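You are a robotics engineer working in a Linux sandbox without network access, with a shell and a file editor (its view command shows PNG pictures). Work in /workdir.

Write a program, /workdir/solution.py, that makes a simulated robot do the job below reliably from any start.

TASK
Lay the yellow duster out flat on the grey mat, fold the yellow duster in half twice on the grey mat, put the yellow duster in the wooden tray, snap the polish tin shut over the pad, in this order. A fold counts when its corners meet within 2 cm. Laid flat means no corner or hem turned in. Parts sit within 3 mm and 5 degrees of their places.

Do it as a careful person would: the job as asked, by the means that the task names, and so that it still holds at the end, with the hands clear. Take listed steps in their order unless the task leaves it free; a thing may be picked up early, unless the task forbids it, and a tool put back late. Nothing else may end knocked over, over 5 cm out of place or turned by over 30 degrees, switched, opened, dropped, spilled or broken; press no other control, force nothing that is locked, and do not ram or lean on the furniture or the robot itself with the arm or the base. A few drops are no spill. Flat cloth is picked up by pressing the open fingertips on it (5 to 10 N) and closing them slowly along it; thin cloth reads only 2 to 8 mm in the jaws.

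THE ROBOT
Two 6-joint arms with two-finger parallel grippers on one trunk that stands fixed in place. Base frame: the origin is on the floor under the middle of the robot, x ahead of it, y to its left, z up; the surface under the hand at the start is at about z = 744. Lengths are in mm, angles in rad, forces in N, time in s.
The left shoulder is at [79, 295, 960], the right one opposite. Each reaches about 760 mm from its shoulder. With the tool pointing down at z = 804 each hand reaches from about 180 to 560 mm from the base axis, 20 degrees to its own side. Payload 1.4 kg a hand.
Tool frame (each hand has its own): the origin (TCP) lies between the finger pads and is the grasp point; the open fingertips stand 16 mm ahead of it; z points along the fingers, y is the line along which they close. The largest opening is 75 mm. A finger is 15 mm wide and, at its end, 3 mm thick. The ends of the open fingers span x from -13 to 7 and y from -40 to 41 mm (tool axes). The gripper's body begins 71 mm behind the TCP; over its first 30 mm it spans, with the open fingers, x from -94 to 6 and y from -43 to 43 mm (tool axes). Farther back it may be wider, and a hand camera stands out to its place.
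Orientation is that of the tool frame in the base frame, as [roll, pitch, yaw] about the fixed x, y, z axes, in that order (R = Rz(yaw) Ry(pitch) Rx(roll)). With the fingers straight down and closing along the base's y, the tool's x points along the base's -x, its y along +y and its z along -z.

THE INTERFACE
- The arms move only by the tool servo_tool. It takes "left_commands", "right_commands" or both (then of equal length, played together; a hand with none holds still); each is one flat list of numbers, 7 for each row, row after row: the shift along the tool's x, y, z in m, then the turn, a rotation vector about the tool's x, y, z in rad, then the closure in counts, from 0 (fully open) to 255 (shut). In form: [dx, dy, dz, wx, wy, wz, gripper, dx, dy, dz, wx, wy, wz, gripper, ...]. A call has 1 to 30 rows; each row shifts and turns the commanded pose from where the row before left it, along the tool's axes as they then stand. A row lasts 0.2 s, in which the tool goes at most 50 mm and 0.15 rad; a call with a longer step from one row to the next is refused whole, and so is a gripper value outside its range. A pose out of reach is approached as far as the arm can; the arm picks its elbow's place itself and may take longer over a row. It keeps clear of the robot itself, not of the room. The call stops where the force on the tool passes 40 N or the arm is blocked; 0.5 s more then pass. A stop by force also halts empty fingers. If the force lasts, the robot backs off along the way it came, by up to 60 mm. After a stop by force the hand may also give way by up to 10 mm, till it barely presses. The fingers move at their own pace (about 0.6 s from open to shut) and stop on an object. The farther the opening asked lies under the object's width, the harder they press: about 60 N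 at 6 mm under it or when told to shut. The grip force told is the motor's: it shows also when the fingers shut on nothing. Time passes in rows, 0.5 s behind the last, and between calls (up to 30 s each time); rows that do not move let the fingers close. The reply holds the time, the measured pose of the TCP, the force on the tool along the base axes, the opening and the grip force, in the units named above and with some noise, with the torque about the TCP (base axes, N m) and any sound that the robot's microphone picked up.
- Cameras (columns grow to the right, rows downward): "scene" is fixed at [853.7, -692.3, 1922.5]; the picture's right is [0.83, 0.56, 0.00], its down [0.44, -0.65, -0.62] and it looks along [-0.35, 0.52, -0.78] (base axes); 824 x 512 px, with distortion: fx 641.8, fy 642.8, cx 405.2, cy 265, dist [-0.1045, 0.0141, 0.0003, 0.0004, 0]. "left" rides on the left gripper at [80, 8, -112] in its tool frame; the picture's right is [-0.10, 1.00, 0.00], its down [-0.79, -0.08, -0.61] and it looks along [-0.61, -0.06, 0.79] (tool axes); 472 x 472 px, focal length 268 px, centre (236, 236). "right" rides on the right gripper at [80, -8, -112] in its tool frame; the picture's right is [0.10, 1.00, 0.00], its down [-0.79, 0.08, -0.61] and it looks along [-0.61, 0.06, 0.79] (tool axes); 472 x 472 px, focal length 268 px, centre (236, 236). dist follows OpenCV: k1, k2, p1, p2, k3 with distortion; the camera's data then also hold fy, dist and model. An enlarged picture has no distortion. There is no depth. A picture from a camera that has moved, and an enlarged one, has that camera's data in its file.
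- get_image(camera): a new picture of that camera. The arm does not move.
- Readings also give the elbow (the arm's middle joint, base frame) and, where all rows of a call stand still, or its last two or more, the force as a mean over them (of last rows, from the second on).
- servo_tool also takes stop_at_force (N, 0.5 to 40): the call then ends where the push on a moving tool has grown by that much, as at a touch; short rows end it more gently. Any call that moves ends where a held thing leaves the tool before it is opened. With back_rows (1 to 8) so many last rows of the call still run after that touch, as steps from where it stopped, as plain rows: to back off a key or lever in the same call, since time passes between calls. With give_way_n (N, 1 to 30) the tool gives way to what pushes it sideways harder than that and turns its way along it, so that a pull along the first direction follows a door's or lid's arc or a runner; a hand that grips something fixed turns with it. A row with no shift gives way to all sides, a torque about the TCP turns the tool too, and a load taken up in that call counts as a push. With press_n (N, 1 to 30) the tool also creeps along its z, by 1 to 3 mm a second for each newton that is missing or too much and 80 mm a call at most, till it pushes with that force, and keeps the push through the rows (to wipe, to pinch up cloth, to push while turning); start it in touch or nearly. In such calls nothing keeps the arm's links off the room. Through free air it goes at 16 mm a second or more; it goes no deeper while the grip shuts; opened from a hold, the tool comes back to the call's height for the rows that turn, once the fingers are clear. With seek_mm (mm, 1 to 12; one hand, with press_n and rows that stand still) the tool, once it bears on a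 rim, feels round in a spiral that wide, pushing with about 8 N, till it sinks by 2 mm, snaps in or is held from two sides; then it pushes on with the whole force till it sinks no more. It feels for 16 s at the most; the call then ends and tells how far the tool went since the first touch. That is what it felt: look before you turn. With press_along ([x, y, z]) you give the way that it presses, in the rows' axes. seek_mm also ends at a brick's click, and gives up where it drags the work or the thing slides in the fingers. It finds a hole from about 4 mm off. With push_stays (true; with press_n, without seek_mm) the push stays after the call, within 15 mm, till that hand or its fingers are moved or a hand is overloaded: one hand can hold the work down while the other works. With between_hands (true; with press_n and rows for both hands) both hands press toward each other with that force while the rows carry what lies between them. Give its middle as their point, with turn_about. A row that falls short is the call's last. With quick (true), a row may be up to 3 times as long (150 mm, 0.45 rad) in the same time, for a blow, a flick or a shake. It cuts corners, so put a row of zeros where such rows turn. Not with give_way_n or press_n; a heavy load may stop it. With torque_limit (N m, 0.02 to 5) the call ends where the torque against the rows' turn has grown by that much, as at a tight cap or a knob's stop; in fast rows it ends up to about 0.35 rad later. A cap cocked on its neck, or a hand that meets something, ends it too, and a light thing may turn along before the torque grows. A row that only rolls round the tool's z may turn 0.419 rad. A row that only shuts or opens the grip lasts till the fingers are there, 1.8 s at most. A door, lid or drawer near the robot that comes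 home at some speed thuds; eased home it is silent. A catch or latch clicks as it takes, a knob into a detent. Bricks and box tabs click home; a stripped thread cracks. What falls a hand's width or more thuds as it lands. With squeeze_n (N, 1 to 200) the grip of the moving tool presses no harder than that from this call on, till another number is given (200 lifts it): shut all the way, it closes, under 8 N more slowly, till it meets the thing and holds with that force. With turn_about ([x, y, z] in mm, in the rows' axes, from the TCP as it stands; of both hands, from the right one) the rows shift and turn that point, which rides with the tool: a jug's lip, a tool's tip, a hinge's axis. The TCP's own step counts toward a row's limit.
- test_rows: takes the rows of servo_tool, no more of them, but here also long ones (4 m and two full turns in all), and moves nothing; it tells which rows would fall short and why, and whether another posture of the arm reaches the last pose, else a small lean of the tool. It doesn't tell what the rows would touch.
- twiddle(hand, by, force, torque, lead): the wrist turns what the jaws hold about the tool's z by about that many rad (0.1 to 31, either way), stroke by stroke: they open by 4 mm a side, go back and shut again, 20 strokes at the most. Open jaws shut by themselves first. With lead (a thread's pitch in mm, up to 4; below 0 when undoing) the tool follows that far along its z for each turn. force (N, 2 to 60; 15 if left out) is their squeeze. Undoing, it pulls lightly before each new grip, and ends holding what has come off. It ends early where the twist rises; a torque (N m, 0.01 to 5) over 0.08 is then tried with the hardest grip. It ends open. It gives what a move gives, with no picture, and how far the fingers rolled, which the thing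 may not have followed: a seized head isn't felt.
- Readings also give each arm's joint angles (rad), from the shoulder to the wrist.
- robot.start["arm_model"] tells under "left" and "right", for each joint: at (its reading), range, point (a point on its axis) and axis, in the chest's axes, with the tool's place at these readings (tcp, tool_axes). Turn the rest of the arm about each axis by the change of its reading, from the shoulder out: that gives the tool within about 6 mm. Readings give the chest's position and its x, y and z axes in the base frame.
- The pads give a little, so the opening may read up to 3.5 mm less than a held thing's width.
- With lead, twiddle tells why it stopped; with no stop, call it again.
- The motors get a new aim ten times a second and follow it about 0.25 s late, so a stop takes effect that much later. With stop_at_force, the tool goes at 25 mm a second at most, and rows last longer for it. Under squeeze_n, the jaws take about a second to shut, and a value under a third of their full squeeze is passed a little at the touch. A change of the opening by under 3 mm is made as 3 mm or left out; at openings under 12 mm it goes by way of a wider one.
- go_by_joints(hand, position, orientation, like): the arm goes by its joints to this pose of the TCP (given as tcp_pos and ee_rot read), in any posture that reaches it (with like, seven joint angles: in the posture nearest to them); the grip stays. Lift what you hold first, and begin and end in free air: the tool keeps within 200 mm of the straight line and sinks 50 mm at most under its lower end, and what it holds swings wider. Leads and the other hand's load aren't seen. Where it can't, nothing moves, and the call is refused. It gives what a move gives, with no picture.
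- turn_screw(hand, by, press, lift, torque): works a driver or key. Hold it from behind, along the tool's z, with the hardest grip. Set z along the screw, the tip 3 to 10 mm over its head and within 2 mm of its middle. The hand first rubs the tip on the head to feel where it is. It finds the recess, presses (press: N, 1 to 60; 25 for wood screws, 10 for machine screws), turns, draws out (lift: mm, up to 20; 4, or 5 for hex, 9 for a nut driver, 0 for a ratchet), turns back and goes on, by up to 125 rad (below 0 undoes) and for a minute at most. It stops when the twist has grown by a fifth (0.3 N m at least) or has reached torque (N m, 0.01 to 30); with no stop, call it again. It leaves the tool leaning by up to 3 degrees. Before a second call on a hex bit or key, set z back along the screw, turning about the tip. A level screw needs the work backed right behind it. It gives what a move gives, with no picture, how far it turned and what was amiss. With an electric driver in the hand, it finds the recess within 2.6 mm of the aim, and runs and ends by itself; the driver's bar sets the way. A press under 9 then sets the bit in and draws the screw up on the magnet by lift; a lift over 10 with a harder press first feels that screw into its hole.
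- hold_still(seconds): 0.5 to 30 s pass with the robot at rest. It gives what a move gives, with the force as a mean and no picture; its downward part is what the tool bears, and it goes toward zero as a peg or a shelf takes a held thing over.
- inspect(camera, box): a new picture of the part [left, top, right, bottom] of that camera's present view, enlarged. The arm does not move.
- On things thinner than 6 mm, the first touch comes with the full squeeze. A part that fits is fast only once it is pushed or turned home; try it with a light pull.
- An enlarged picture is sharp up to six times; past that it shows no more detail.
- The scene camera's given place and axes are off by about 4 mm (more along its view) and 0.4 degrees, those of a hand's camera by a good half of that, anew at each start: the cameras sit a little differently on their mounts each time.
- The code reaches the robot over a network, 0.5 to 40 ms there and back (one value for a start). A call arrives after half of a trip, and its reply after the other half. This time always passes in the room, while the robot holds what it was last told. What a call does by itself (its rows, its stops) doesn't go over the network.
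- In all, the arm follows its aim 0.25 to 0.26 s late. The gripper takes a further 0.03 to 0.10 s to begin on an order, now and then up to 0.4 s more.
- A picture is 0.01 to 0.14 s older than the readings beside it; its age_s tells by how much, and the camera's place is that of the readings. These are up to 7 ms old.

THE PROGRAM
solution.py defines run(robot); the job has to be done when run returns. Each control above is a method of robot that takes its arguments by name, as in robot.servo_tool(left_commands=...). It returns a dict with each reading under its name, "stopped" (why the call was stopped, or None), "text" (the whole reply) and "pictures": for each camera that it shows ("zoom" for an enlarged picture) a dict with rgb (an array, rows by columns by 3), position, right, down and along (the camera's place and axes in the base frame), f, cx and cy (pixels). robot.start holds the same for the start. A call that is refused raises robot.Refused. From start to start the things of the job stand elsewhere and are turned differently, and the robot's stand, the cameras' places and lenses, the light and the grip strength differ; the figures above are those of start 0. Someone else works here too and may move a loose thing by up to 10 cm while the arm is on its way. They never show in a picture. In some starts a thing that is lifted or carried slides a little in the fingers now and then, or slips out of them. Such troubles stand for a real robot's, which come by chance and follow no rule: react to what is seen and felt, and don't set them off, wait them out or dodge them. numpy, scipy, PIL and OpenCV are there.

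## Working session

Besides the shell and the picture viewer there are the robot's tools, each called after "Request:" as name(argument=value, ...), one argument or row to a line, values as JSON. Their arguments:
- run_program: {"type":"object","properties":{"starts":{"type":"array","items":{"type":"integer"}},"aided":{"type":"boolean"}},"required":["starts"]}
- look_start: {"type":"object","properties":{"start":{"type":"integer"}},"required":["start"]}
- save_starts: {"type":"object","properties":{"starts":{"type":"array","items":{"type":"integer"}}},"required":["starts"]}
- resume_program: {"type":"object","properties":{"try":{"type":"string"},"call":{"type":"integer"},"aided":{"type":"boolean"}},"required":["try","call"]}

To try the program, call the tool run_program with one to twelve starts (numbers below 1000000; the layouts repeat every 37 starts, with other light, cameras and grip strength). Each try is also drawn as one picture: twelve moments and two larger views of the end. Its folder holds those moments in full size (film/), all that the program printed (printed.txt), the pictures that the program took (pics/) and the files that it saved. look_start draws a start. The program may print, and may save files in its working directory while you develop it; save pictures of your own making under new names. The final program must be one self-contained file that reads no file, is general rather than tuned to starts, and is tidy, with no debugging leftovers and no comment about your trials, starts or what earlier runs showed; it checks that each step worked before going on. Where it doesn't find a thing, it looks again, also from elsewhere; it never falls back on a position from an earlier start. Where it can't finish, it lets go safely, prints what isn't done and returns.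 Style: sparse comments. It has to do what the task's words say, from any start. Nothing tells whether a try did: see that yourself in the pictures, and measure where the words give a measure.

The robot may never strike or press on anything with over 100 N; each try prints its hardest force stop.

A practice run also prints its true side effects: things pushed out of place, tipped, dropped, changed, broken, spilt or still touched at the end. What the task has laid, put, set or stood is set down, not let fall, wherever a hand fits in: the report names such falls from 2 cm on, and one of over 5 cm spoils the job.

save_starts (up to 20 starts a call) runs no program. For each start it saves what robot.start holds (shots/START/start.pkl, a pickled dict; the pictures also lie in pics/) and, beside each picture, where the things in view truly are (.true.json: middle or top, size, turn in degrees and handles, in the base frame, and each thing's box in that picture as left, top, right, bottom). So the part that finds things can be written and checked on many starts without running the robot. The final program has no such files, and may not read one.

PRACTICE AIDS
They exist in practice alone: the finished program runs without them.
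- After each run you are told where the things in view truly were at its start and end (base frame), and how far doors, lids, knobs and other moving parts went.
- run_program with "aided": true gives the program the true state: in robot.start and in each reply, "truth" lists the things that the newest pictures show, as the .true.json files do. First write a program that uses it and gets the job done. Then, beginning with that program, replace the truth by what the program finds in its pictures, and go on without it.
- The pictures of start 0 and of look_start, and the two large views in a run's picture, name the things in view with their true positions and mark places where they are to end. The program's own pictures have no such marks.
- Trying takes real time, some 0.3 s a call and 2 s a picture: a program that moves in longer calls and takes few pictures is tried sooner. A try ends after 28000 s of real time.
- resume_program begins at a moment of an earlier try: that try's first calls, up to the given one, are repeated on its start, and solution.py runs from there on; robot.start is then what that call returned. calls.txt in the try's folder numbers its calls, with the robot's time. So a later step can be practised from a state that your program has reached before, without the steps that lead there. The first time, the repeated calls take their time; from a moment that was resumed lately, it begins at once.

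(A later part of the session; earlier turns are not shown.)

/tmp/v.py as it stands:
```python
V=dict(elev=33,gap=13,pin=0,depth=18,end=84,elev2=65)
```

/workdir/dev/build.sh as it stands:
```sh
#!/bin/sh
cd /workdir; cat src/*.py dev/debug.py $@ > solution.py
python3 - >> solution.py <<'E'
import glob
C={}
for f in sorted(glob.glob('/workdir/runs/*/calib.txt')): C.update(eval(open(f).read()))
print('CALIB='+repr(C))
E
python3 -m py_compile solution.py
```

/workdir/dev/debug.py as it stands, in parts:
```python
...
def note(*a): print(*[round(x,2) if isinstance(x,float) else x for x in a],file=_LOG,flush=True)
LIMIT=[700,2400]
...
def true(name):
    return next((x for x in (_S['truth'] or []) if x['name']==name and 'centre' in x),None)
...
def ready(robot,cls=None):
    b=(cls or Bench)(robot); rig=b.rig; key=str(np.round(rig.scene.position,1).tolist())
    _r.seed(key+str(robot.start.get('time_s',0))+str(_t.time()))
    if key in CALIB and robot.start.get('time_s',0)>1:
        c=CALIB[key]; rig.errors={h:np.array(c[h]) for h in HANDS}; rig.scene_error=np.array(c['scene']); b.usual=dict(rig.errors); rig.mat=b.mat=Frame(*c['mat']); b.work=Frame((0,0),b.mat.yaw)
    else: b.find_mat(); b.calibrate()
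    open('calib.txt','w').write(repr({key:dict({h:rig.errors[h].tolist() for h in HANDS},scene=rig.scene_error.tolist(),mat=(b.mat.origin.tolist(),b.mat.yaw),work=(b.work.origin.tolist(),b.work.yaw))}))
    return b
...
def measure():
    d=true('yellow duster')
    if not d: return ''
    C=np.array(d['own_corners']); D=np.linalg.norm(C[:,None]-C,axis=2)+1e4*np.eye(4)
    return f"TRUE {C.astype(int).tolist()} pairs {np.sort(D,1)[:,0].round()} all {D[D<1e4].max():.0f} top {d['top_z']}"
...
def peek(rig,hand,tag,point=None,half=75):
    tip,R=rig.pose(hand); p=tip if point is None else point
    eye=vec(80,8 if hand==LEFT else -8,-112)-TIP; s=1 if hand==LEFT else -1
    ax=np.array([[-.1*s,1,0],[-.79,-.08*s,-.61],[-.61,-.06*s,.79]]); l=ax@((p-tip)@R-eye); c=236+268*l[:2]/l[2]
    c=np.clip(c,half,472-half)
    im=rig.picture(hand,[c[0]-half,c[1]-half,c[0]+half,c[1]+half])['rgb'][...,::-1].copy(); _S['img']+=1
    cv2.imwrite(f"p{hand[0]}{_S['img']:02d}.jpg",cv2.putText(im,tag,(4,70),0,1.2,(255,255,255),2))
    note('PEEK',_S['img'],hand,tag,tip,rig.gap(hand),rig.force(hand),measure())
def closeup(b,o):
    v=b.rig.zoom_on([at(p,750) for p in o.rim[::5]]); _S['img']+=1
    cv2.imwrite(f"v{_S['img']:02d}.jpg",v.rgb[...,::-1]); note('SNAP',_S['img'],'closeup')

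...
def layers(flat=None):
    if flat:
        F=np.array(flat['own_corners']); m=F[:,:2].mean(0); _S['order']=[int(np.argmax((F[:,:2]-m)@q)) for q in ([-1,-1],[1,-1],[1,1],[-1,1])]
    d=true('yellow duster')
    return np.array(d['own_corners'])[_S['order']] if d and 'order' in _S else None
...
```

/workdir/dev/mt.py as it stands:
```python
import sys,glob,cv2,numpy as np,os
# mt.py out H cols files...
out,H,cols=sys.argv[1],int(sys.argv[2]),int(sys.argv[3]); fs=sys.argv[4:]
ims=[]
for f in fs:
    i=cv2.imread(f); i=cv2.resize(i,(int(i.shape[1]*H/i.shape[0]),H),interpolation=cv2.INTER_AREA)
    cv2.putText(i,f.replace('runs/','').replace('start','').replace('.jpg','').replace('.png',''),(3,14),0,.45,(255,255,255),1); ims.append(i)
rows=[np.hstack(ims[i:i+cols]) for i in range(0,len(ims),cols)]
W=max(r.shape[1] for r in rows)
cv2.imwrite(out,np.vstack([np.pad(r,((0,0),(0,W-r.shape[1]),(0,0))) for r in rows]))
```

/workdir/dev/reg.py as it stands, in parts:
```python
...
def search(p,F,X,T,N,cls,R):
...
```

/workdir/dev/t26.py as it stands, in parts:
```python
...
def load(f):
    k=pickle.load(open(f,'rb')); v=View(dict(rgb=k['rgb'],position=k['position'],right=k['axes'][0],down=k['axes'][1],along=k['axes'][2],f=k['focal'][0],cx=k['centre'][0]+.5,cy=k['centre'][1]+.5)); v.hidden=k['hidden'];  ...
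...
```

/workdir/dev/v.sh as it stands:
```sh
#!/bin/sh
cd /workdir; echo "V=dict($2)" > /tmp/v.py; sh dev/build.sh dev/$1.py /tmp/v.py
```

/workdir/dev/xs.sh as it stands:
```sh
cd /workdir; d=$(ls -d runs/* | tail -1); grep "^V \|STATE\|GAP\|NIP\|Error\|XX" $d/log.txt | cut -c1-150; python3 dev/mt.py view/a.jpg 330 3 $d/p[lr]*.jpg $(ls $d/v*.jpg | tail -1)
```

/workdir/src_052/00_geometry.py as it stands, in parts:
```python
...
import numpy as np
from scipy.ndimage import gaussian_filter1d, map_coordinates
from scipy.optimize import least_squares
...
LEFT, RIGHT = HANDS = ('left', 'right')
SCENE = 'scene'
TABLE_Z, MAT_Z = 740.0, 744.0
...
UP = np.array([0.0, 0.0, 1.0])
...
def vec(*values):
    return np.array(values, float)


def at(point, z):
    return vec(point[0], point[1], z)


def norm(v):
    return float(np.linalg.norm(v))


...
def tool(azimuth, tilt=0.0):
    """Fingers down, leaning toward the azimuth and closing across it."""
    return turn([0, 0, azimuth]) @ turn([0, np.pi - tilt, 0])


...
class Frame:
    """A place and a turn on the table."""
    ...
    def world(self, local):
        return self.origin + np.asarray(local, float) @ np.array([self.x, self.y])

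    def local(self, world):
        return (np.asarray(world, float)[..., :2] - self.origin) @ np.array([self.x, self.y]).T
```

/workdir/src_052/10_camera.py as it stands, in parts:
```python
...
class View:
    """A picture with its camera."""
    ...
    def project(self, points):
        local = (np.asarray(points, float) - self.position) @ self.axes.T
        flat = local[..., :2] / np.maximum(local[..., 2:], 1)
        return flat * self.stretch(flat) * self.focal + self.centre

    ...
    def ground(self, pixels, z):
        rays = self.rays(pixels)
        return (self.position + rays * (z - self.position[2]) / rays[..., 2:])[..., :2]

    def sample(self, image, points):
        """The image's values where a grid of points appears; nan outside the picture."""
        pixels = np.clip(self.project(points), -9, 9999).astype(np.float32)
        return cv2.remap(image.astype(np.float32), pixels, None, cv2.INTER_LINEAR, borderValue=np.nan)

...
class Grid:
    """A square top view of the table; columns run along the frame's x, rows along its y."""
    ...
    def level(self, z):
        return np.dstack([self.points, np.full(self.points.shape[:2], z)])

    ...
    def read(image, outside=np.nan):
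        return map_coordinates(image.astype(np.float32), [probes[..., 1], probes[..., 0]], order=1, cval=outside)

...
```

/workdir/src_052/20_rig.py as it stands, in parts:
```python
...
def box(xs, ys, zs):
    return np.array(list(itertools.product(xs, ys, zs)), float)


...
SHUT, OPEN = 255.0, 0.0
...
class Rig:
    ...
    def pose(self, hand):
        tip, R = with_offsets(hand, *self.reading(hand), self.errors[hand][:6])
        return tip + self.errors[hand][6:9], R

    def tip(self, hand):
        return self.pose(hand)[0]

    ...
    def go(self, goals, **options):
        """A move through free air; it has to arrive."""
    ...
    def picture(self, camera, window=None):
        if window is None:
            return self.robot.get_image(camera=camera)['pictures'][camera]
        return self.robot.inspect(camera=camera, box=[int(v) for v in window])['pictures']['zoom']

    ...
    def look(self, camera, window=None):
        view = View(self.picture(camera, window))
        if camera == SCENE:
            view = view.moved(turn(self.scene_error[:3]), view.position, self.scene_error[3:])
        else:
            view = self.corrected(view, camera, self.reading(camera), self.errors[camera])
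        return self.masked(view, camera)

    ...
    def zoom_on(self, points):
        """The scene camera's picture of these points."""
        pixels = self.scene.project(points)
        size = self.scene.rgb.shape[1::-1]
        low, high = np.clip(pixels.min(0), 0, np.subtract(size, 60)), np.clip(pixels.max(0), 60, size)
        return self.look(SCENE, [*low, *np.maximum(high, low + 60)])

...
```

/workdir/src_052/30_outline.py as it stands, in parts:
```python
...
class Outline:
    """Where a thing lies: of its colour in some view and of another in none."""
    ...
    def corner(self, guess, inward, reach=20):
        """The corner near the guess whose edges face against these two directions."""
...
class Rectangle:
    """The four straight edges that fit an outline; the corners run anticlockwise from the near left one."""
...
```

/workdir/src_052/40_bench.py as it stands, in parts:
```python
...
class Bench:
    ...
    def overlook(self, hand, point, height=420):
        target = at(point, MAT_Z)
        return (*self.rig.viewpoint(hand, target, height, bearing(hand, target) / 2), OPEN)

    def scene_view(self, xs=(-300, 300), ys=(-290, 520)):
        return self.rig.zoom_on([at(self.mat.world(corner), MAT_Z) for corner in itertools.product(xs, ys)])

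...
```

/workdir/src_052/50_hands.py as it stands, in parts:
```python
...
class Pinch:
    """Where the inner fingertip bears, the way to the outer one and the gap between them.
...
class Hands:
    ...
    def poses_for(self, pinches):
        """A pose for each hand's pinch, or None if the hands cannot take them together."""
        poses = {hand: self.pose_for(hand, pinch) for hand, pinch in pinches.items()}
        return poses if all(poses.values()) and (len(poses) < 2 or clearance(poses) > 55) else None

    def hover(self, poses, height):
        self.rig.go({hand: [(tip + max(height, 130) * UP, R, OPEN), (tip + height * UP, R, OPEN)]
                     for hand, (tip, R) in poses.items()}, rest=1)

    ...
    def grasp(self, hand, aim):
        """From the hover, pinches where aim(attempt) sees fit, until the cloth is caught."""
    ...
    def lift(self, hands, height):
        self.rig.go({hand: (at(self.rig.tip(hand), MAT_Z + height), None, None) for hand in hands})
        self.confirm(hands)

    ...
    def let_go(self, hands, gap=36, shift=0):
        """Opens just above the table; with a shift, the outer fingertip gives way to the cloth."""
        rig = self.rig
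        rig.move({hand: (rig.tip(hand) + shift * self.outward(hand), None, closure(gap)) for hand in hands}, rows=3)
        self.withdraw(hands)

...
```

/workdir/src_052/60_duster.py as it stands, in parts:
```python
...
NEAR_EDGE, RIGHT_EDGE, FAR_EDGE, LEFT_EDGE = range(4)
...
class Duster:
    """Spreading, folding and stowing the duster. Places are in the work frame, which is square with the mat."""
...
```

View /workdir/view/a.jpg

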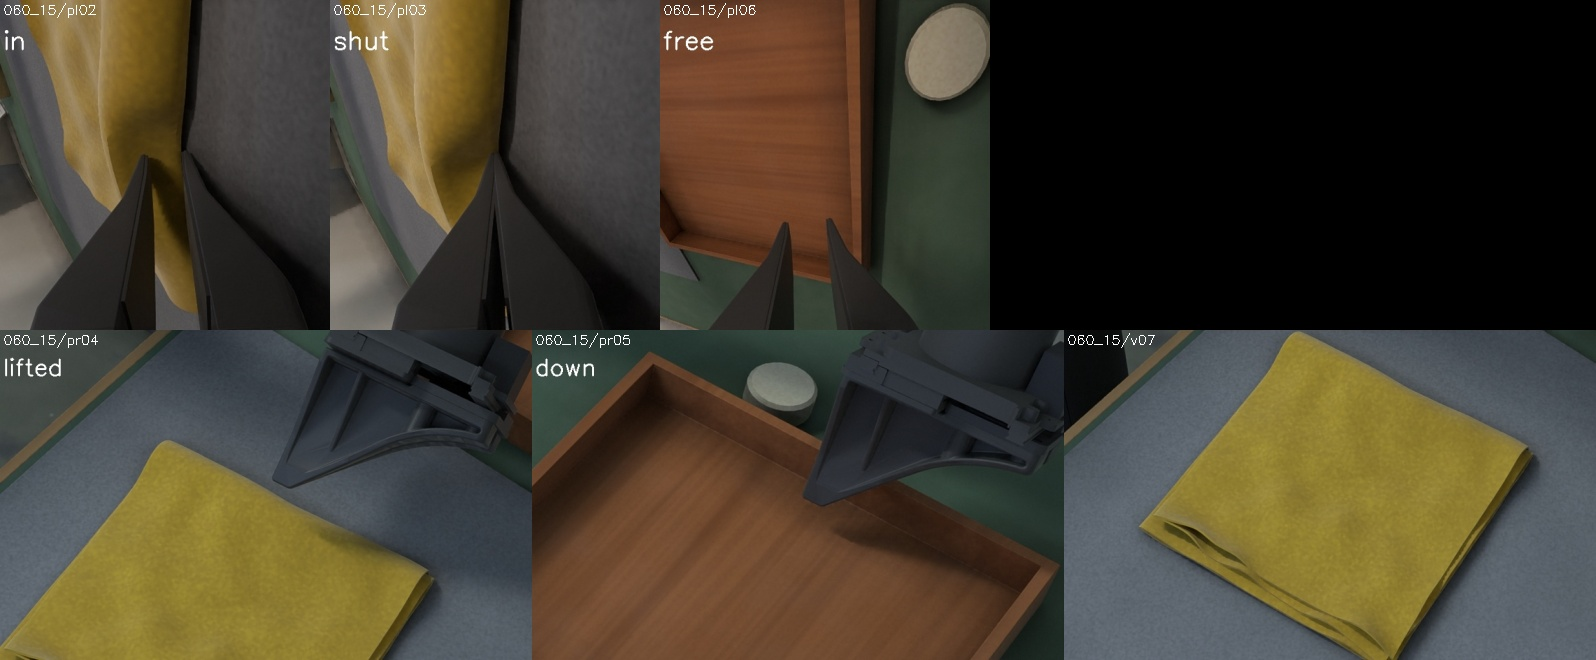

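```bash
cd /workdir && cat > dev/x12.py <<'E'
def state(tag,frame):
    L=layers(); d=np.c_[frame.local(L)-frame.local(L[0]),L[:,2]-L[0,2]][1:]
    note('STATE',tag,*d.round().astype(int).tolist(),L[0].round(),measure().split('pairs')[1])
def side(rig,tag,t=None):
    t=rig.tip(LEFT) if t is None else t; v=rig.zoom_on([t+d for d in box((-90,90),(-70,50),(-10,40))]); _S['img']+=1
    cv2.imwrite(f"pr{_S['img']:02d}.jpg",cv2.putText(v.rgb[...,::-1].copy(),tag,(4,70),0,1.2,(255,255,255),2))
def main(robot):
    LIMIT[:]=[300,600]
    b=ready(robot); rig=b.rig; d=Duster(b); hands=d.hands; hands.force=V.get('force',10)
    outline=d.look(LEFT)
    C=np.array(true('yellow duster')['own_corners']); i=int(C[:,2].argmin()); w=1 if C[(i+1)%4,2]<C[(i-1)%4,2] else -1
    _S['order']=[(i+w*k)%4 for k in range(4)]
    pack=Rectangle(outline,b.work); F=Frame((0,0),pack.yaw)
    note('V',V); state('before',F)
    tray=Frame(b.mat.world((15,395)),b.mat.yaw)
    middle,along=pack.middle(LEFT_EDGE); bite=V['bite']; K=Frame(middle,pack.yaw)
    def nose():
        x,y=K.local(d.look(LEFT).rim).T; return np.median(y[(abs(x)<20)&(abs(y)<40)])
    def crease(y): return Pinch(K.world((0,y-bite)),K.y,bite+11,thickness=5)
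    hands.hover(hands.poses_for({LEFT:crease(0)}),70); hover=rig.pose(LEFT)
    y0=y=nose(); note('XX nose',y)
    if V.get('D'):
        hands.grasp(LEFT,lambda _:crease(y)); t=rig.tip(LEFT)
        rig.go({LEFT:[(t+V['up']*UP,None,None),(t-at(K.y,0)*V['D']+V['up']*UP,None,None),(t-at(K.y,0)*V['D']+V['down']*UP,None,None)]},step=12)
        side(rig,'back'); state('back',F)
        hands.let_go([LEFT],24,V.get('shift',0)); rig.go({LEFT:(*hover,OPEN)},rest=1)
        y=nose(); note('XX nose',y); side(rig,'let',at(middle,750)); state('let',F)
    hands.grasp(LEFT,lambda _:crease(y))
    state('nipped',F)
    hands.lift([LEFT],50)
    stops=[(-165,55),(-120,75),(-70,72),(-10,48),(35,28),(106-bite,13)]
    rig.go({LEFT:[(at(tray.world((0,y)),MAT_Z+h),tool(tray.yaw),None) for y,h in stops]},step=30)
    hands.let_go([LEFT],30,8); rig.picture(SCENE); state('free',F)
    for k in range(V.get('tug',0)):
        L=layers(); off=(L[3]-L[:3].mean(0))[:2]
        if norm(off)<7: break
        g=V['g']; out=-tray.y; spot=L[3,:2]+tray.world((-V['ix'],V['iy']+g))-tray.origin
        pinch=Pinch(spot,out,g)
        hands.hover(hands.poses_for({LEFT:pinch}),60); hands.grasp(LEFT,lambda _:pinch); t=rig.tip(LEFT)
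        peek(rig,LEFT,'tug',half=110); state('pinched',F)
        rig.go({LEFT:(t+V['up']*UP,None,None)},step=12); peek(rig,LEFT,'up',half=110); state('up',F)
        rig.go({LEFT:[(t-at(off,0)+V['up']*UP,None,None),(t-at(off,0)+4*UP,None,None)]},step=12); peek(rig,LEFT,'pulled',half=110); state('pulled',F)
        hands.let_go([LEFT],30,14); rig.picture(SCENE); state('tugged',F)
    rig.go({LEFT:b.overlook(LEFT,tray.origin,380)})
    closeup(d,Outline(b.mat,[b.scene_view()]))
E
sh dev/v.sh x12 "bite=22,D=32,up=12,down=3"
```

```text
(no output)
```

Request:
resume_program(
  try="052_start15",
  call=319,
  aided=true,
)

```text
start 15: the program ran to its end; ended at 444 s after 22 calls; force stops 0; side effects: none; picture: runs/061_start15/film.png
truly, at the start (base frame, mm): yellow duster middle [360.0, 55.0, 767.0], its own corners [[322.0, 95.0, 747.0], [271.0, 5.0, 756.0], [354.0, 44.0, 780.0], [456.0, 149.0, 754.0]], 23% lying open; grey mat top [495.0, -125.0, 744.0], turned -90.0 degrees; wooden tray top [510.0, 270.0, 746.0], turned -90.0 degrees; polish tin middle [332.0, 205.0, 763.0], turned 170.0 degrees; round pad middle [455.0, 428.0, 748.0], turned -88.0 degrees; polish tin lid middle [314.0, 307.0, 746.0], turned 12.0 degrees; wooden tray middle [510.0, 270.0, 755.0], turned -90.0 degrees
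truly, at the end (base frame, mm): yellow duster middle [410.0, -73.0, 753.0], its own corners [[506.0, -137.0, 747.0], [501.0, -138.0, 749.0], [503.0, -128.0, 752.0], [505.0, -137.0, 745.0]], 21% lying open; grey mat top [495.0, -125.0, 744.0], turned -90.0 degrees; wooden tray top [510.0, 270.0, 746.0], turned -90.0 degrees; polish tin middle [332.0, 205.0, 763.0], turned 170.0 degrees; round pad middle [455.0, 428.0, 748.0], turned -88.0 degrees; polish tin lid middle [314.0, 307.0, 746.0], turned 12.0 degrees; wooden tray middle [510.0, 270.0, 755.0], turned -90.0 degrees; left chest side middle [495.0, -505.0, 813.0], turned -90.0 degrees; chest cover board middle [345.0, -565.0, 757.0], turned -90.0 degrees; chest partition middle [495.0, -565.0, 796.0], turned -90.0 degrees; right chest side middle [495.0, -625.0, 813.0], turned -90.0 degrees; board holder middle [520.0, -565.0, 751.0], turned -90.0 degrees; chest backboard middle [576.0, -565.0, 789.0], turned -90.0 degrees
  return _methods._mean(a, axis=axis, dtype=dtype,
  ret = ret.dtype.type(ret / rcount)
<run_path>.Setback: the fingers do not catch the duster
```

```bash
cd /workdir && sh dev/xs.sh; cp view/a.jpg view/b.jpg; sh dev/v.sh x12 "bite=22,tug=1,g=28,ix=35,iy=12,up=18"
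```

```text
V {'bite': 22, 'D': 32, 'up': 12, 'down': 3}
STATE before [1, 0, 2] [-3, 0, 3] [0, 6, 6] [ 504. -137.  745.]  [2. 4. 7. 2.] all 9 top 760.0
XX nose -3.92
NIP left => 6.5 at [407.8  12.7] err [ 0.2 -1.2 -1.1] att [ 0.4 -2.8  8.4]
STATE back [1, 0, 2] [-4, 0, 4] [-1, 9, 8] [ 505. -137.  745.]  [ 2.  5. 11.  2.] all 12 top 778.0
XX nose nan
STATE let [1, 0, 2] [-4, 0, 4] [-1, 9, 7] [ 505. -137.  745.]  [ 2.  5. 11.  2.] all 12 top 779.0
```

Request:
resume_program(
  try="052_start15",
  call=319,
  aided=true,
)

```text
start 15: the program ran to its end; ended at 454 s after 36 calls; force stops 0; side effects: none; picture: runs/062_start15/film.png
truly, at the start (base frame, mm): yellow duster middle [360.0, 55.0, 767.0], its own corners [[322.0, 95.0, 747.0], [271.0, 5.0, 756.0], [354.0, 44.0, 780.0], [456.0, 149.0, 754.0]], 23% lying open; grey mat top [495.0, -125.0, 744.0], turned -90.0 degrees; wooden tray top [510.0, 270.0, 746.0], turned -90.0 degrees; polish tin middle [332.0, 205.0, 763.0], turned 170.0 degrees; round pad middle [455.0, 428.0, 748.0], turned -88.0 degrees; polish tin lid middle [314.0, 307.0, 746.0], turned 12.0 degrees; wooden tray middle [510.0, 270.0, 755.0], turned -90.0 degrees
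truly, at the end (base frame, mm): yellow duster middle [503.0, 264.0, 751.0], its own corners [[581.0, 172.0, 749.0], [576.0, 173.0, 754.0], [571.0, 172.0, 754.0], [580.0, 173.0, 747.0]], 25% lying open; grey mat top [495.0, -125.0, 744.0], turned -90.0 degrees; wooden tray top [510.0, 270.0, 746.0], turned -90.0 degrees; polish tin middle [332.0, 205.0, 763.0], turned 170.0 degrees; round pad middle [455.0, 428.0, 748.0], turned -88.0 degrees; polish tin lid middle [314.0, 307.0, 746.0], turned 12.0 degrees; wooden tray middle [510.0, 270.0, 755.0], turned -90.0 degrees; left chest side middle [495.0, -505.0, 813.0], turned -90.0 degrees; chest cover board middle [345.0, -565.0, 757.0], turned -90.0 degrees; chest partition middle [495.0, -565.0, 796.0], turned -90.0 degrees; right chest side middle [495.0, -625.0, 813.0], turned -90.0 degrees; board holder middle [520.0, -565.0, 751.0], turned -90.0 degrees; chest backboard middle [576.0, -565.0, 789.0], turned -90.0 degrees
```

```bash
cd /workdir && sh dev/xs.sh; python3 -c "
import cv2,numpy as np
a,b=cv2.imread('view/b.jpg'),cv2.imread('view/a.jpg'); w=max(a.shape[1],b.shape[1])
cv2.imwrite('view/a.jpg',np.vstack([np.pad(i,((0,0),(0,w-i.shape[1]),(0,0))) for i in (a,b)]))"
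```

```text
V {'bite': 22, 'tug': 1, 'g': 28, 'ix': 35, 'iy': 12, 'up': 18}
STATE before [1, 0, 2] [-3, 0, 3] [0, 6, 6] [ 504. -137.  745.]  [2. 4. 7. 2.] all 9 top 760.0
XX nose -4.13
NIP left => 6.2 at [407.8  12.5] err [-0.2 -1.7 -0.9] att [ 0.4 -2.8  8.4]
STATE nipped [1, 0, 2] [-4, 0, 4] [0, 11, 8] [ 504. -136.  745.]  [ 2.  5. 13.  2.] all 14 top 762.0
STATE free [1, 0, 2] [-5, 1, 9] [21, 30, 2] [578. 168. 747.]  [ 2.  9. 36.  2.] all 40 top 765.0
NIP left => 1.6 at [562.1 227.1] err [-0.9  0.1  0.7] att [-0.  -8.6 -0.2]
STATE pinched [0, -1, 1] [-8, 1, 10] [16, 31, 14] [579. 175. 747.]  [ 1. 12. 37.  1.] all 38 top 779.0
STATE up [1, -1, 1] [-6, 1, 8] [15, 37, 9] [580. 175. 747.]  [ 2. 10. 41.  2.] all 42 top 779.0
STATE pulled [1, 0, 1] [-5, 2, 11] [-3, 13, 14] [580. 174. 747.]  [ 1. 11. 11.  1.] all 19 top 776.0
STATE tugged [1, -1, 2] [-4, 1, 7] [-9, 0, 7] [580. 173. 747.]  [2. 5. 5. 2.] all 11 top 769.0
```

View /workdir/view/a.jpg

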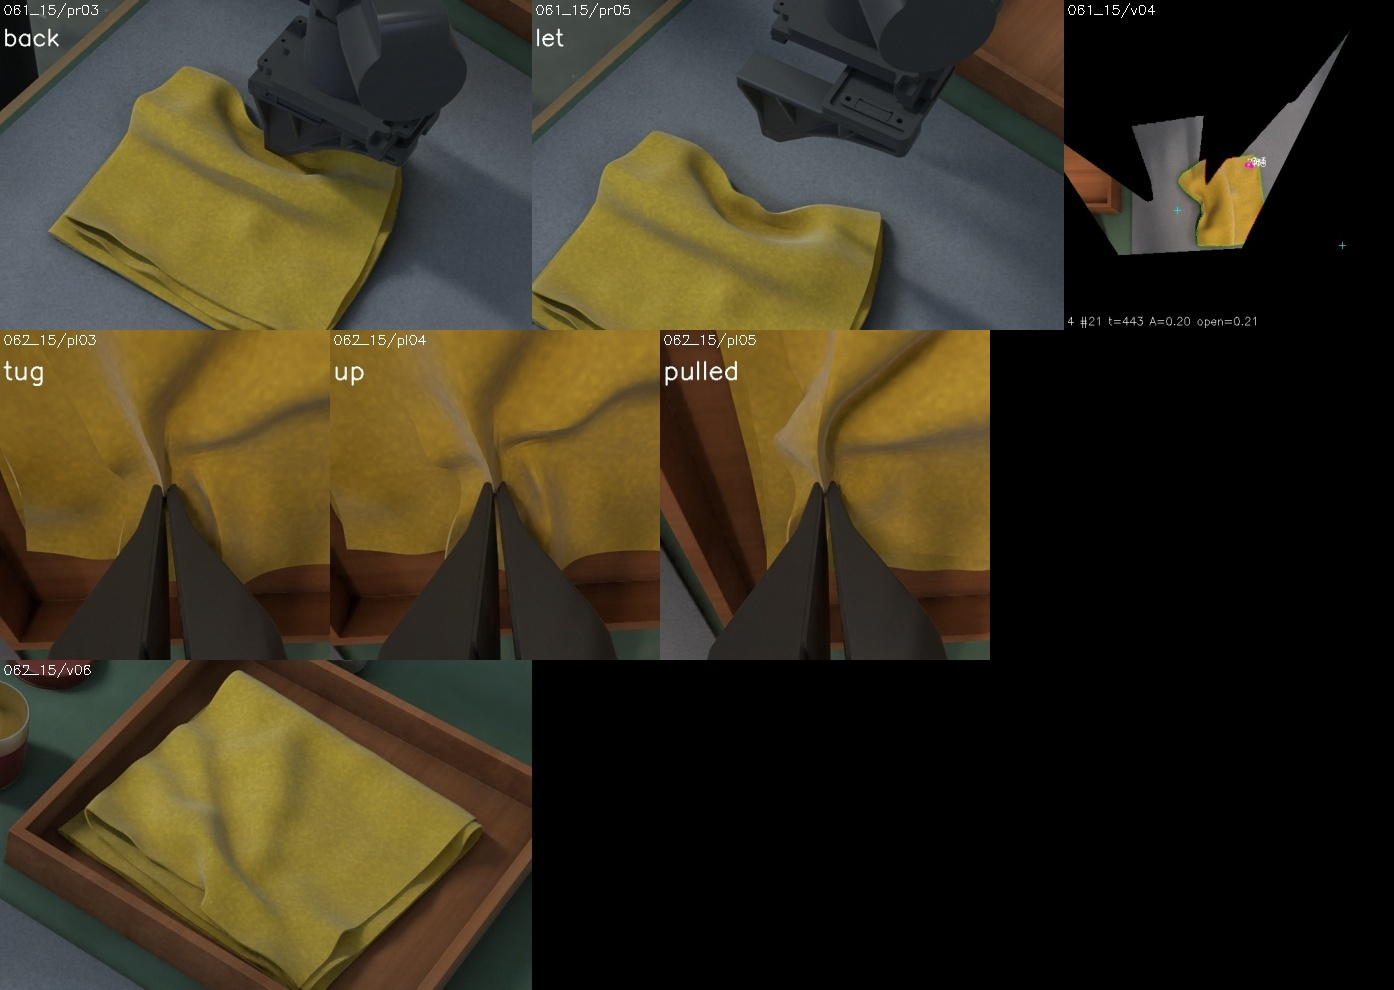

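```bash
cd /workdir && cat dev/lib.py | head -20; cat dev/gl.py; ls runs/052*/g*.pkl | tr '\n' ' '
```

```text
import glob,pickle,json,time,sys,os
for _f in sorted(glob.glob('/workdir/src/*.py')): exec(compile(open(_f).read(),_f,'exec'))
np.set_printoptions(linewidth=200,suppress=True,precision=1)
def truth(s): return {x['name']+('_t' if 'top' in x else ''):x for x in json.load(open(f'/workdir/shots/{s}/pics/000_scene.true.json'))['things']}
def shot(s): return pickle.load(open(f'/workdir/shots/{s}/start.pkl','rb'))
import sys,glob,pickle,cv2,numpy as np
# gl.py RUN view-index H cols starts
run,k,H,N=sys.argv[1],int(sys.argv[2]),int(sys.argv[3]),int(sys.argv[4]); ims=[]
for s in sys.argv[5:]:
    for f in sorted(glob.glob(f'runs/{run}_start{s}/g*.pkl'),key=lambda f:int(f.split('/g')[-1][:-4])):
        g=pickle.load(open(f,'rb')); im=g['views'][k]['rgb'][...,::-1]; sc=H/max(im.shape[:2]); im=cv2.resize(im,None,fx=sc,fy=sc,interpolation=cv2.INTER_AREA)
        c=np.zeros((H,H,3),np.uint8); c[:im.shape[0],:im.shape[1]]=im[:H,:H]; L=g['L']
        cv2.putText(c,f"{s} {g['hand'][0]} "+str((L[1:]-L[0]).round().astype(int).tolist()).replace(' ',''),(3,14),0,.42,(255,255,255),1); ims.append(c)
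ims+=[np.zeros_like(ims[0])]*(-len(ims)%N)
cv2.imwrite('view/a.jpg',np.vstack([np.hstack(ims[i:i+N]) for i in range(0,len(ims),N)]))
runs/052_start14/g40.pkl runs/052_start14/g41.pkl runs/052_start14/g42.pkl runs/052_start15/g42.pkl runs/052_start15/g43.pkl runs/052_start15/g44.pkl runs/052_start15/g49.pkl runs/052_start15/g50.pkl runs/052_start15/g51.pkl runs/052_start17/g34.pkl runs/052_start17/g35.pkl runs/052_start17/g36.pkl runs/052_start20/g37.pkl runs/052_start20/g38.pkl runs/052_start20/g39.pkl runs/052_start20/g44.pkl runs/052_start20/g45.pkl runs/052_start20/g46.pkl runs/052_start21/g40.pkl runs/052_start21/g41.pkl runs/052_start21/g42.pkl runs/052_start24/g37.pkl runs/052_start24/g42.pkl runs/052_start25/g40.pkl runs/052_start25/g41.pkl runs/052_start25/g42.pkl runs/052_start25/g47.pkl runs/052_start25/g48.pkl runs/052_start25/g49.pkl runs/052_start26/g82.pkl runs/052_start26/g83.pkl runs/052_start26/g84.pkl 
```

```bash
cd /workdir && cat > dev/t32.py <<'E'
exec(open('dev/lib.py').read())
def mk(d):
    v=View(dict(rgb=d['rgb'],position=d['position'],right=d['axes'][0],down=d['axes'][1],along=d['axes'][2],f=d['focal'][0],fy=d['focal'][1],cx=d['centre'][0]+.5,cy=d['centre'][1]+.5,dist=d['dist'])); v.hidden=d['hidden']; return v
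ims=[]
for f in '14/g40 15/g42 17/g34 20/g37 21/g40 24/g37 25/g40 26/g82 15/g49 20/g44 24/g42 25/g47'.split():
    g=pickle.load(open('runs/052_start'+f+'.pkl','rb')); v=mk(g['views'][int(sys.argv[1])]); K=Frame(*g['corner'])
    grid=Grid(Frame(K.world((-30,25)),K.yaw),65,0.4); Lv=grid.level(752)
    im=np.nan_to_num(np.dstack([v.sample(v.rgb[...,i],Lv) for i in (2,1,0)])); im=np.ascontiguousarray(np.clip(im*1.25,0,255).astype(np.uint8))
    for i,c in enumerate(g['L']):
        p=(grid.frame.local(v.ground(v.project(c),752))-grid.ticks[0])/grid.cell
        cv2.circle(im,tuple(int(x) for x in p),2,[(255,0,0),(255,255,0),(0,255,0),(0,0,255)][i],-1)
    im=np.ascontiguousarray(im[::-1]); cv2.putText(im,f,(3,14),0,.45,(255,255,255),1); ims.append(im)
cv2.imwrite('view/a.jpg',np.vstack([np.hstack(ims[i:i+4]) for i in (0,4,8)]))
E
python3 dev/t32.py 1
```

```text
(no output)
```

View /workdir/view/a.jpg

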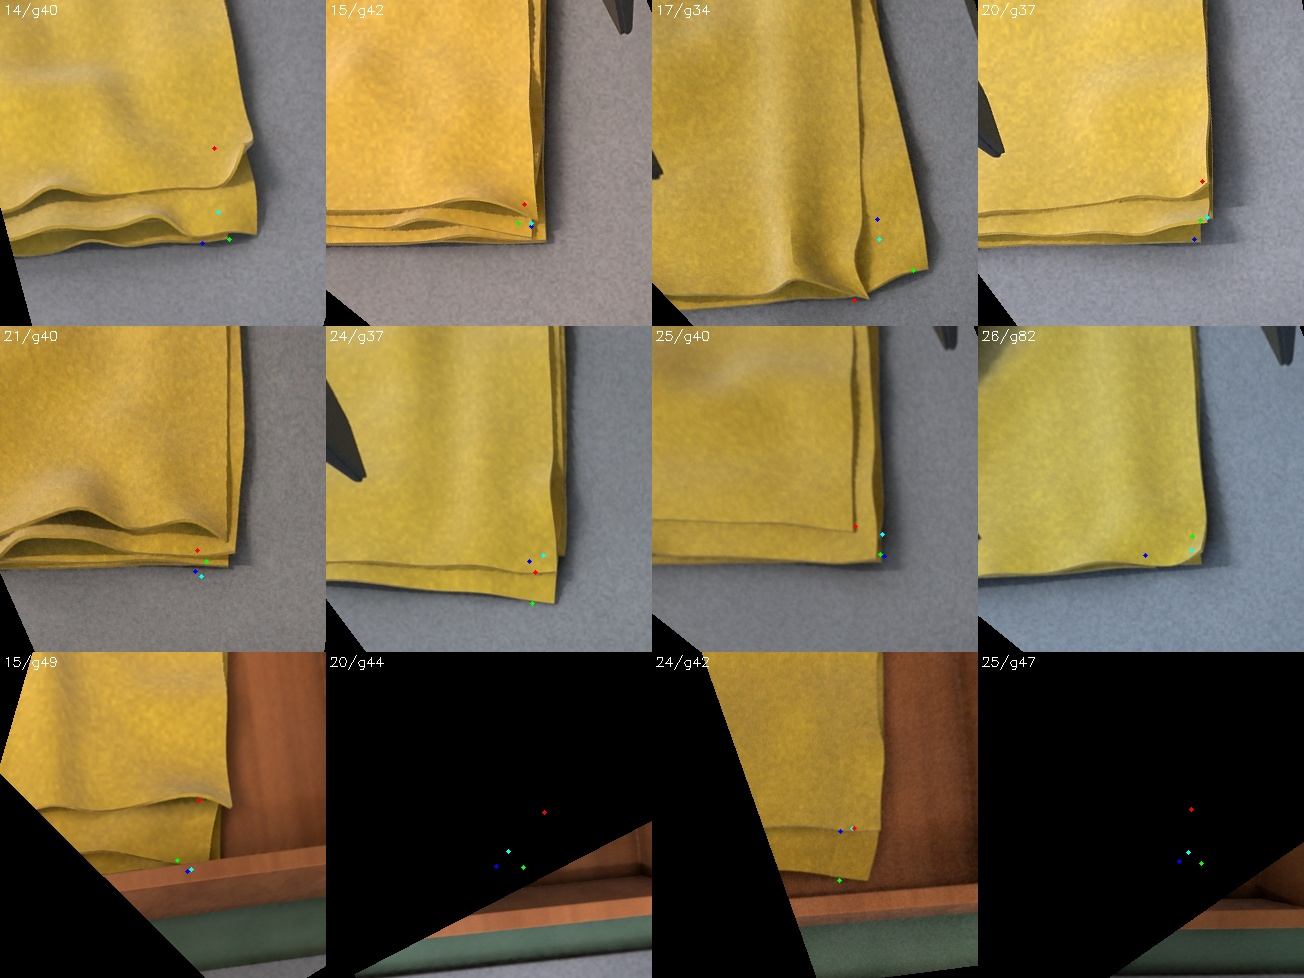

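```bash
cd /workdir && cat > dev/st2.py <<'E'
import sys,glob,re,numpy as np
np.set_printoptions(linewidth=200,suppress=True,precision=0)
for run in sys.argv[1:]:
  for d in sorted(glob.glob(f'runs/{run}_start*')):
    F=None
    for l in open(d+'/log.txt'):
        m=re.search(r'TRUE (\[\[.*?\]\])',l)
        if l.startswith('FLAT') and m: F=np.array(eval(m[1]),float)
        if l.startswith('STRIP') and m and F is not None:
            C=np.array(eval(m[1]),float); c=F[:,:2].mean(0); o=[int(np.argmax((F[:,:2]-c)@q)) for q in ([-1,-1],[1,-1],[1,1],[-1,1])]
            L=C[o]; ln=re.search(r'lengths \[(.*?)\] dent (\S+) flat was \[(.*?)\]',l); a=np.array(ln[1].split(),float); f=np.array(ln[3].split(),float)
            print(d[5:].replace('_start','_'),'R',L[1]-L[0],'L',L[2]-L[3],'z0',L[[0,3],2]-745,'depth-half',a[[1,3]]-f[[1,3]]/2,'w',a[[0,2]]-f[[0,2]].mean(),'dent',ln[2],'flatz',F[o][:,2]-745)
E
python3 dev/st2.py 049 050 051 052
```

```text
052_12 R [2. 1. 2.] L [-1. -2. 12.] z0 [0. 0.] depth-half [-5.  4.] w [-0.  4.] dent 7.62 flatz [0. 0. 9. 0.]
052_13 R [22. 26. -3.] L [-4. 21.  7.] z0 [3. 0.] depth-half [ 7. -4.] w [ 7. 25.] dent 26.09 flatz [1. 0. 7. 1.]
052_14 R [6. 8. 0.] L [14. 16. 12.] z0 [4. 0.] depth-half [1. 4.] w [8. 8.] dent 5.92 flatz [0. 1. 6. 7.]
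052_15 R [1. 0. 4.] L [-1. -6.  5.] z0 [0. 0.] depth-half [-2. -3.] w [4. 4.] dent 11.96 flatz [5. 0. 3. 0.]
052_17 R [-2. -8.  0.] L [ 21. -19.   3.] z0 [0. 3.] depth-half [  5. -17.] w [2. 8.] dent 18.35 flatz [3. 0. 6. 0.]
052_20 R [0. 3. 2.] L [ 1. -1.  1.] z0 [0. 0.] depth-half [ 0. -0.] w [6. 6.] dent 6.15 flatz [0. 0. 1. 1.]
052_21 R [2. 1. 0.] L [-1. -3.  6.] z0 [0. 0.] depth-half [-3. -4.] w [7. 7.] dent 9.43 flatz [0. 0. 4. 0.]
052_24 R [4. 4. 1.] L [ 0.  3. 14.] z0 [0. 1.] depth-half [-4.  4.] w [9. 6.] dent 9.0 flatz [0. 0. 8. 1.]
052_25 R [-4. 10. 10.] L [1. 2. 2.] z0 [0. 1.] depth-half [-2.  1.] w [4. 5.] dent 3.98 flatz [0. 8. 1. 0.]
052_26 R [-2.  5. 13.] L [-4. -1.  7.] z0 [3. 0.] depth-half [ 2. -5.] w [7. 6.] dent 5.17 flatz [ 0. 11.  3.  2.]
052_6 R [4. 4. 0.] L [ 1. -2.  6.] z0 [1. 0.] depth-half [-1. -1.] w [4. 5.] dent 5.51 flatz [0. 0. 3. 0.]
052_7 R [2. 8. 1.] L [-10.  -4.   1.] z0 [0. 3.] depth-half [-1.  1.] w [ 4. -0.] dent 9.84 flatz [0. 0. 0. 0.]
```

```bash
cd /workdir && cat >> src/30_outline.py <<'E'
def best_paths(gain):
    """Through each cell of the first row, the way down the rows that gains most: its mean gain and its columns."""
    total, moves = np.zeros(gain.shape[1]), []
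    for row in gain[::-1]:
        options = np.array([np.roll(total, -move) - 0.5 * abs(move) for move in (-1, 0, 1)])
        options[0, 0] = options[2, -1] = -np.inf
        total = options.max(0) + row
        moves.append(options.argmax(0) - 1)
    paths = [np.arange(len(total))]
    for move in moves[:0:-1]:
        paths.append(paths[-1] + move[paths[-1]])
    return total / len(gain), np.array(paths).T


def top_edge(view, start, along, inward, z):
    """How far inward of the start the last edge runs that shows as a sharp step to a darker outside."""
    cell, first = 0.5, -14
    ways, depths = np.arange(0, 56, cell), np.arange(first, 54, cell)
    points = start + ways[:, None, None] * along + depths[:, None] * inward
    light = view.sample(view.light, np.dstack([points, np.full(points.shape[:2], z)]))
    fine, broad = (gaussian_filter(light, (1.5, width), order=(0, 1)) for width in (0.8, 3))
    step = np.nan_to_num(fine - broad)
    grain = 1.5 * np.median(abs(step[:, depths > 20])) + 1e-4
    gains, paths = best_paths(np.clip(step / grain, -1, 5))
    places = depths[np.percentile(paths[:, :50], 25, axis=1).astype(int)]
    DBG.append((points, gains, paths, places, grain)) #dev
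    sharp = gains > max(2.6, gains.max() - 1.8)
    return places[sharp].max() if sharp.any() else 0.0


E
sed -i 's/from scipy.ndimage import gaussian_filter1d, map_coordinates/from scipy.ndimage import gaussian_filter, gaussian_filter1d, map_coordinates/' src/00_geometry.py
cat > dev/t33.py <<'E'
exec(open('dev/lib.py').read()); DBG=[]
def mk(d):
    v=View(dict(rgb=d['rgb'],position=d['position'],right=d['axes'][0],down=d['axes'][1],along=d['axes'][2],f=d['focal'][0],fy=d['focal'][1],cx=d['centre'][0]+.5,cy=d['centre'][1]+.5,dist=d['dist'])); v.hidden=d['hidden']; return v
ims=[]
for f in '14/g40 15/g42 17/g34 20/g37 21/g40 24/g37 25/g40 26/g82 15/g49 15/g50 24/g42 20/g38'.split():
    g=pickle.load(open('runs/052_start'+f+'.pkl','rb')); v=mk(g['views'][1]); K=Frame(*g['corner'])
    inward=np.array([-K.x,K.y]); o=Outline(K,[mk(g['views'][0])],z=751)
    B=o.corner(K.origin,inward)
    DBG.clear()
    y=top_edge(v,B+12*inward[0],*inward,751); x=top_edge(v,B+(y+6)*inward[1],*inward[::-1],751)
    grid=Grid(Frame(K.world((-30,25)),K.yaw),65,0.4); Lv=grid.level(751)
    im=np.nan_to_num(np.dstack([v.sample(v.rgb[...,i],Lv) for i in (2,1,0)])); im=np.ascontiguousarray(np.clip(im*1.25,0,255).astype(np.uint8))
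    px=lambda p:tuple(int(x) for x in (grid.frame.local(p)-grid.ticks[0])/grid.cell)
    for (points,gains,paths,places,grain),r in zip(DBG,(y,x)):
        k=np.argmax(gains*(places==r))
        for i in range(0,len(points),4): cv2.circle(im,px(points[i,paths[k,i]]),0,(0,0,255))
        print(f,round(grain,4),[(float(p),round(float(gains[places==p].max()),1)) for p in np.unique(places[gains>1.5])])
    cv2.circle(im,px(B),3,(255,0,0),-1); cv2.circle(im,px(B+vec(x,y)@inward),3,(0,0,255),-1)
    im=np.ascontiguousarray(im[::-1]); L=g['L']; cv2.putText(im,f+f' {-x:.0f},{y:.0f} '+str((L[3]-L[:3]).round().astype(int)[:,:2].tolist()).replace(' ',''),(3,14),0,.4,(255,255,255),1); ims.append(im)
cv2.imwrite('view/a.jpg',np.vstack([np.hstack(ims[i:i+4]) for i in (0,4,8)]))
E
python3 dev/t33.py | cut -c1-200
```

```text
14/g40 0.0052 [(-8.0, 3.9), (-7.5, 3.9), (-7.0, 4.0), (-6.5, 4.0), (-6.0, 4.1), (-5.5, 4.1), (-5.0, 4.2), (-4.5, 4.3), (-4.0, 4.3), (-3.5, 4.3), (-3.0, 4.4), (-2.5, 4.4), (-2.0, 4.9), (-1.5, 5.0), (1.
14/g40 0.0047 [(-8.0, 3.7), (-7.5, 3.8), (-7.0, 3.9), (-6.5, 4.1), (-1.5, 4.9), (-1.0, 3.6), (0.0, 3.5), (0.5, 3.0), (3.0, 3.0), (4.5, 2.9), (5.0, 2.7), (5.5, 2.7), (6.0, 2.6), (6.5, 2.6), (7.0, 2.5),
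15/g42 0.0053 [(-8.0, 3.8), (-7.5, 3.9), (-7.0, 4.0), (-4.0, 4.1), (-3.5, 4.1), (-3.0, 4.2), (-2.5, 4.2), (-2.0, 4.3), (-1.5, 4.4), (-1.0, 5.0), (1.0, 5.0), (1.5, 4.9), (4.5, 4.9), (5.0, 4.8), (5.5, 4
15/g42 0.005 [(-8.0, 3.8), (-7.5, 3.9), (-7.0, 4.0), (-6.5, 4.0), (-6.0, 4.0), (-5.5, 4.1), (-5.0, 4.1), (-4.5, 4.1), (-4.0, 4.1), (-3.5, 4.2), (-3.0, 4.2), (-2.5, 4.2), (-2.0, 4.3), (-1.5, 5.0), (3.0
17/g34 0.0051 [(-10.5, 1.5), (-10.0, 1.7), (-9.0, 1.5), (0.5, 1.6), (5.5, 1.7), (9.0, 1.6), (9.5, 1.6), (15.5, 1.5)]
17/g34 0.0073 [(-8.0, 3.7), (-7.5, 3.7), (-7.0, 3.8), (-6.5, 3.9), (-6.0, 3.9), (-5.5, 4.0), (-5.0, 4.1), (-4.5, 4.1), (-4.0, 4.1), (-3.5, 4.2), (-3.0, 4.9), (-2.5, 4.6), (-2.0, 4.4), (-1.5, 4.1), (14
20/g37 0.0049 [(-8.0, 3.7), (-7.5, 3.8), (-7.0, 3.8), (-6.5, 3.9), (-6.0, 4.0), (-5.5, 4.1), (-5.0, 4.1), (-4.5, 4.2), (-3.5, 4.2), (-3.0, 4.3), (-2.5, 4.3), (-2.0, 4.4), (-1.5, 4.4), (-1.0, 4.8), (-0
20/g37 0.0052 [(-8.0, 3.9), (-7.5, 4.0), (-7.0, 4.0), (-6.5, 4.1), (-6.0, 4.1), (-5.5, 4.3), (-3.5, 4.3), (-3.0, 4.3), (-2.5, 5.0), (-0.5, 5.0), (0.0, 3.2), (0.5, 3.2), (1.0, 3.1), (4.0, 3.0), (4.5, 2
21/g40 0.0062 [(-8.0, 3.8), (-6.0, 3.9), (-5.5, 4.0), (-5.0, 4.0), (-4.5, 4.1), (-4.0, 4.3), (-1.5, 4.3), (-1.0, 5.0), (-0.5, 5.0), (0.0, 4.8), (3.0, 4.9), (3.5, 4.9), (14.5, 4.9), (15.0, 4.6), (15.5,
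21/g40 0.0061 [(-8.5, 3.8), (-6.5, 3.9), (-6.0, 3.9), (-5.5, 4.0), (-5.0, 4.3), (-1.0, 5.0), (5.5, 5.0), (6.0, 5.0), (6.5, 3.1), (7.0, 3.0), (7.5, 3.0), (8.0, 3.0), (8.5, 3.0), (9.0, 2.9), (9.5, 2.9),
24/g37 0.0041 [(-8.0, 3.8), (-7.5, 3.9), (-7.0, 4.0), (-6.5, 4.0), (-5.5, 4.1), (-5.0, 4.2), (-4.5, 4.2), (-4.0, 4.2), (-3.5, 4.3), (-3.0, 5.0), (-2.5, 5.0), (-2.0, 4.6), (8.0, 5.0), (8.5, 5.0), (9.0,
24/g37 0.0045 [(-8.0, 3.8), (-7.5, 3.8), (-7.0, 3.9), (-6.5, 3.9), (-6.0, 3.9), (-5.5, 4.0), (-5.0, 4.1), (-4.5, 4.1), (-4.0, 4.2), (-3.5, 4.2), (-3.0, 4.3), (-2.5, 4.3), (-2.0, 4.3), (-1.5, 4.4), (-1
25/g40 0.0042 [(-8.0, 3.7), (-7.5, 3.8), (-7.0, 3.9), (-6.5, 4.0), (-6.0, 4.0), (-5.5, 4.1), (-5.0, 4.1), (-4.5, 4.2), (-4.0, 4.2), (-3.5, 4.2), (-3.0, 4.3), (-2.5, 4.3), (-2.0, 4.3), (-1.5, 5.0), (-1
25/g40 0.0041 [(-8.0, 3.7), (-7.5, 3.8), (-7.0, 3.8), (-6.5, 3.9), (-6.0, 3.9), (-5.5, 3.9), (-5.0, 4.0), (-4.5, 4.1), (-4.0, 4.1), (-3.5, 4.2), (-3.0, 4.2), (-2.5, 4.2), (-2.0, 4.3), (-1.5, 5.0), (-1
26/g82 0.0042 [(-9.0, 4.1), (-7.0, 4.3), (-4.0, 4.6), (-2.0, 5.0), (0.5, 3.8), (3.5, 3.1), (4.0, 2.9), (4.5, 2.9), (5.0, 2.8), (5.5, 2.8), (7.5, 2.7), (8.0, 2.6), (8.5, 2.6), (9.0, 2.5), (9.5, 2.4), (
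26/g82 0.0044 [(-8.0, 3.7), (-7.5, 3.9), (-7.0, 4.0), (-6.5, 4.1), (-6.0, 4.1), (-5.5, 4.2), (-4.5, 4.2), (-4.0, 4.3), (-3.5, 4.3), (-3.0, 4.4), (-2.5, 4.4), (-2.0, 4.7), (-1.5, 5.0), (-1.0, 3.6), (-0
15/g49 0.0065 [(-8.0, 2.0), (-7.5, 2.1), (-7.0, 2.2), (-6.5, 2.3), (-6.0, 2.4), (-5.5, 2.4), (-5.0, 2.5), (-4.5, 2.5), (-4.0, 2.8), (-0.5, 2.8), (0.0, 3.1), (0.5, 3.5), (10.5, 3.1), (11.0, 3.2), (11.5
15/g49 0.005 [(-8.0, 3.6), (-7.5, 3.7), (-7.0, 3.8), (-6.5, 3.8), (-6.0, 3.9), (-5.5, 3.9), (-5.0, 3.9), (-4.5, 4.0), (-4.0, 4.0), (-3.5, 4.0), (-3.0, 4.1), (-2.5, 4.2), (-2.0, 4.2), (-1.5, 4.3), (-1.
15/g50 0.0055 [(-10.0, 2.0), (-9.5, 2.4), (1.5, 2.5), (2.0, 2.6), (5.0, 2.8), (5.5, 2.7), (12.5, 2.7), (13.0, 2.9), (13.5, 3.2), (14.0, 3.7), (14.5, 1.9), (15.0, 1.9), (15.5, 1.8), (16.5, 1.8), (17.0,
15/g50 0.0051 [(-8.0, 3.6), (-7.5, 3.6), (-7.0, 3.6), (-6.5, 3.7), (-6.0, 3.7), (-5.5, 3.8), (-5.0, 3.9), (-4.5, 3.9), (-4.0, 4.0), (-3.5, 4.0), (-3.0, 4.0), (-2.5, 4.1), (-2.0, 4.2), (-1.5, 4.2), (-1
24/g42 0.0034 [(-11.0, 2.0), (-7.0, 2.0), (-2.0, 2.2), (-1.5, 2.2), (-1.0, 1.7), (12.0, 1.7), (12.5, 1.8), (14.0, 1.8), (14.5, 1.9), (15.0, 1.9), (15.5, 2.0), (16.0, 2.1), (16.5, 2.2), (17.0, 2.8), (1
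24/g42 0.006 [(-8.0, 3.6), (-7.5, 3.7), (-7.0, 3.7), (-6.5, 3.8), (-6.0, 3.8), (-5.5, 3.9), (-5.0, 3.9), (-4.5, 4.0), (-4.0, 4.0), (-3.5, 4.0), (-3.0, 4.1), (-2.5, 4.1), (-2.0, 4.2), (-1.5, 4.2), (-1.
20/g38 0.0048 [(-8.0, 3.8), (-7.5, 3.8), (-7.0, 3.9), (-6.5, 3.9), (-6.0, 4.0), (-5.5, 4.0), (-5.0, 4.1), (-4.5, 4.1), (-4.0, 4.2), (-3.5, 4.3), (-3.0, 4.4), (-1.5, 5.0), (-1.0, 5.0), (2.0, 5.0), (12.
20/g38 0.0055 [(-8.0, 3.8), (-7.5, 3.9), (-7.0, 4.0), (-4.5, 4.0), (-4.0, 4.1), (-3.5, 4.1), (-3.0, 4.2), (-2.5, 4.3), (-2.0, 4.4), (-1.5, 5.0), (-1.0, 5.0), (4.0, 5.0), (4.5, 3.3), (5.0, 3.2), (5.5, 
```

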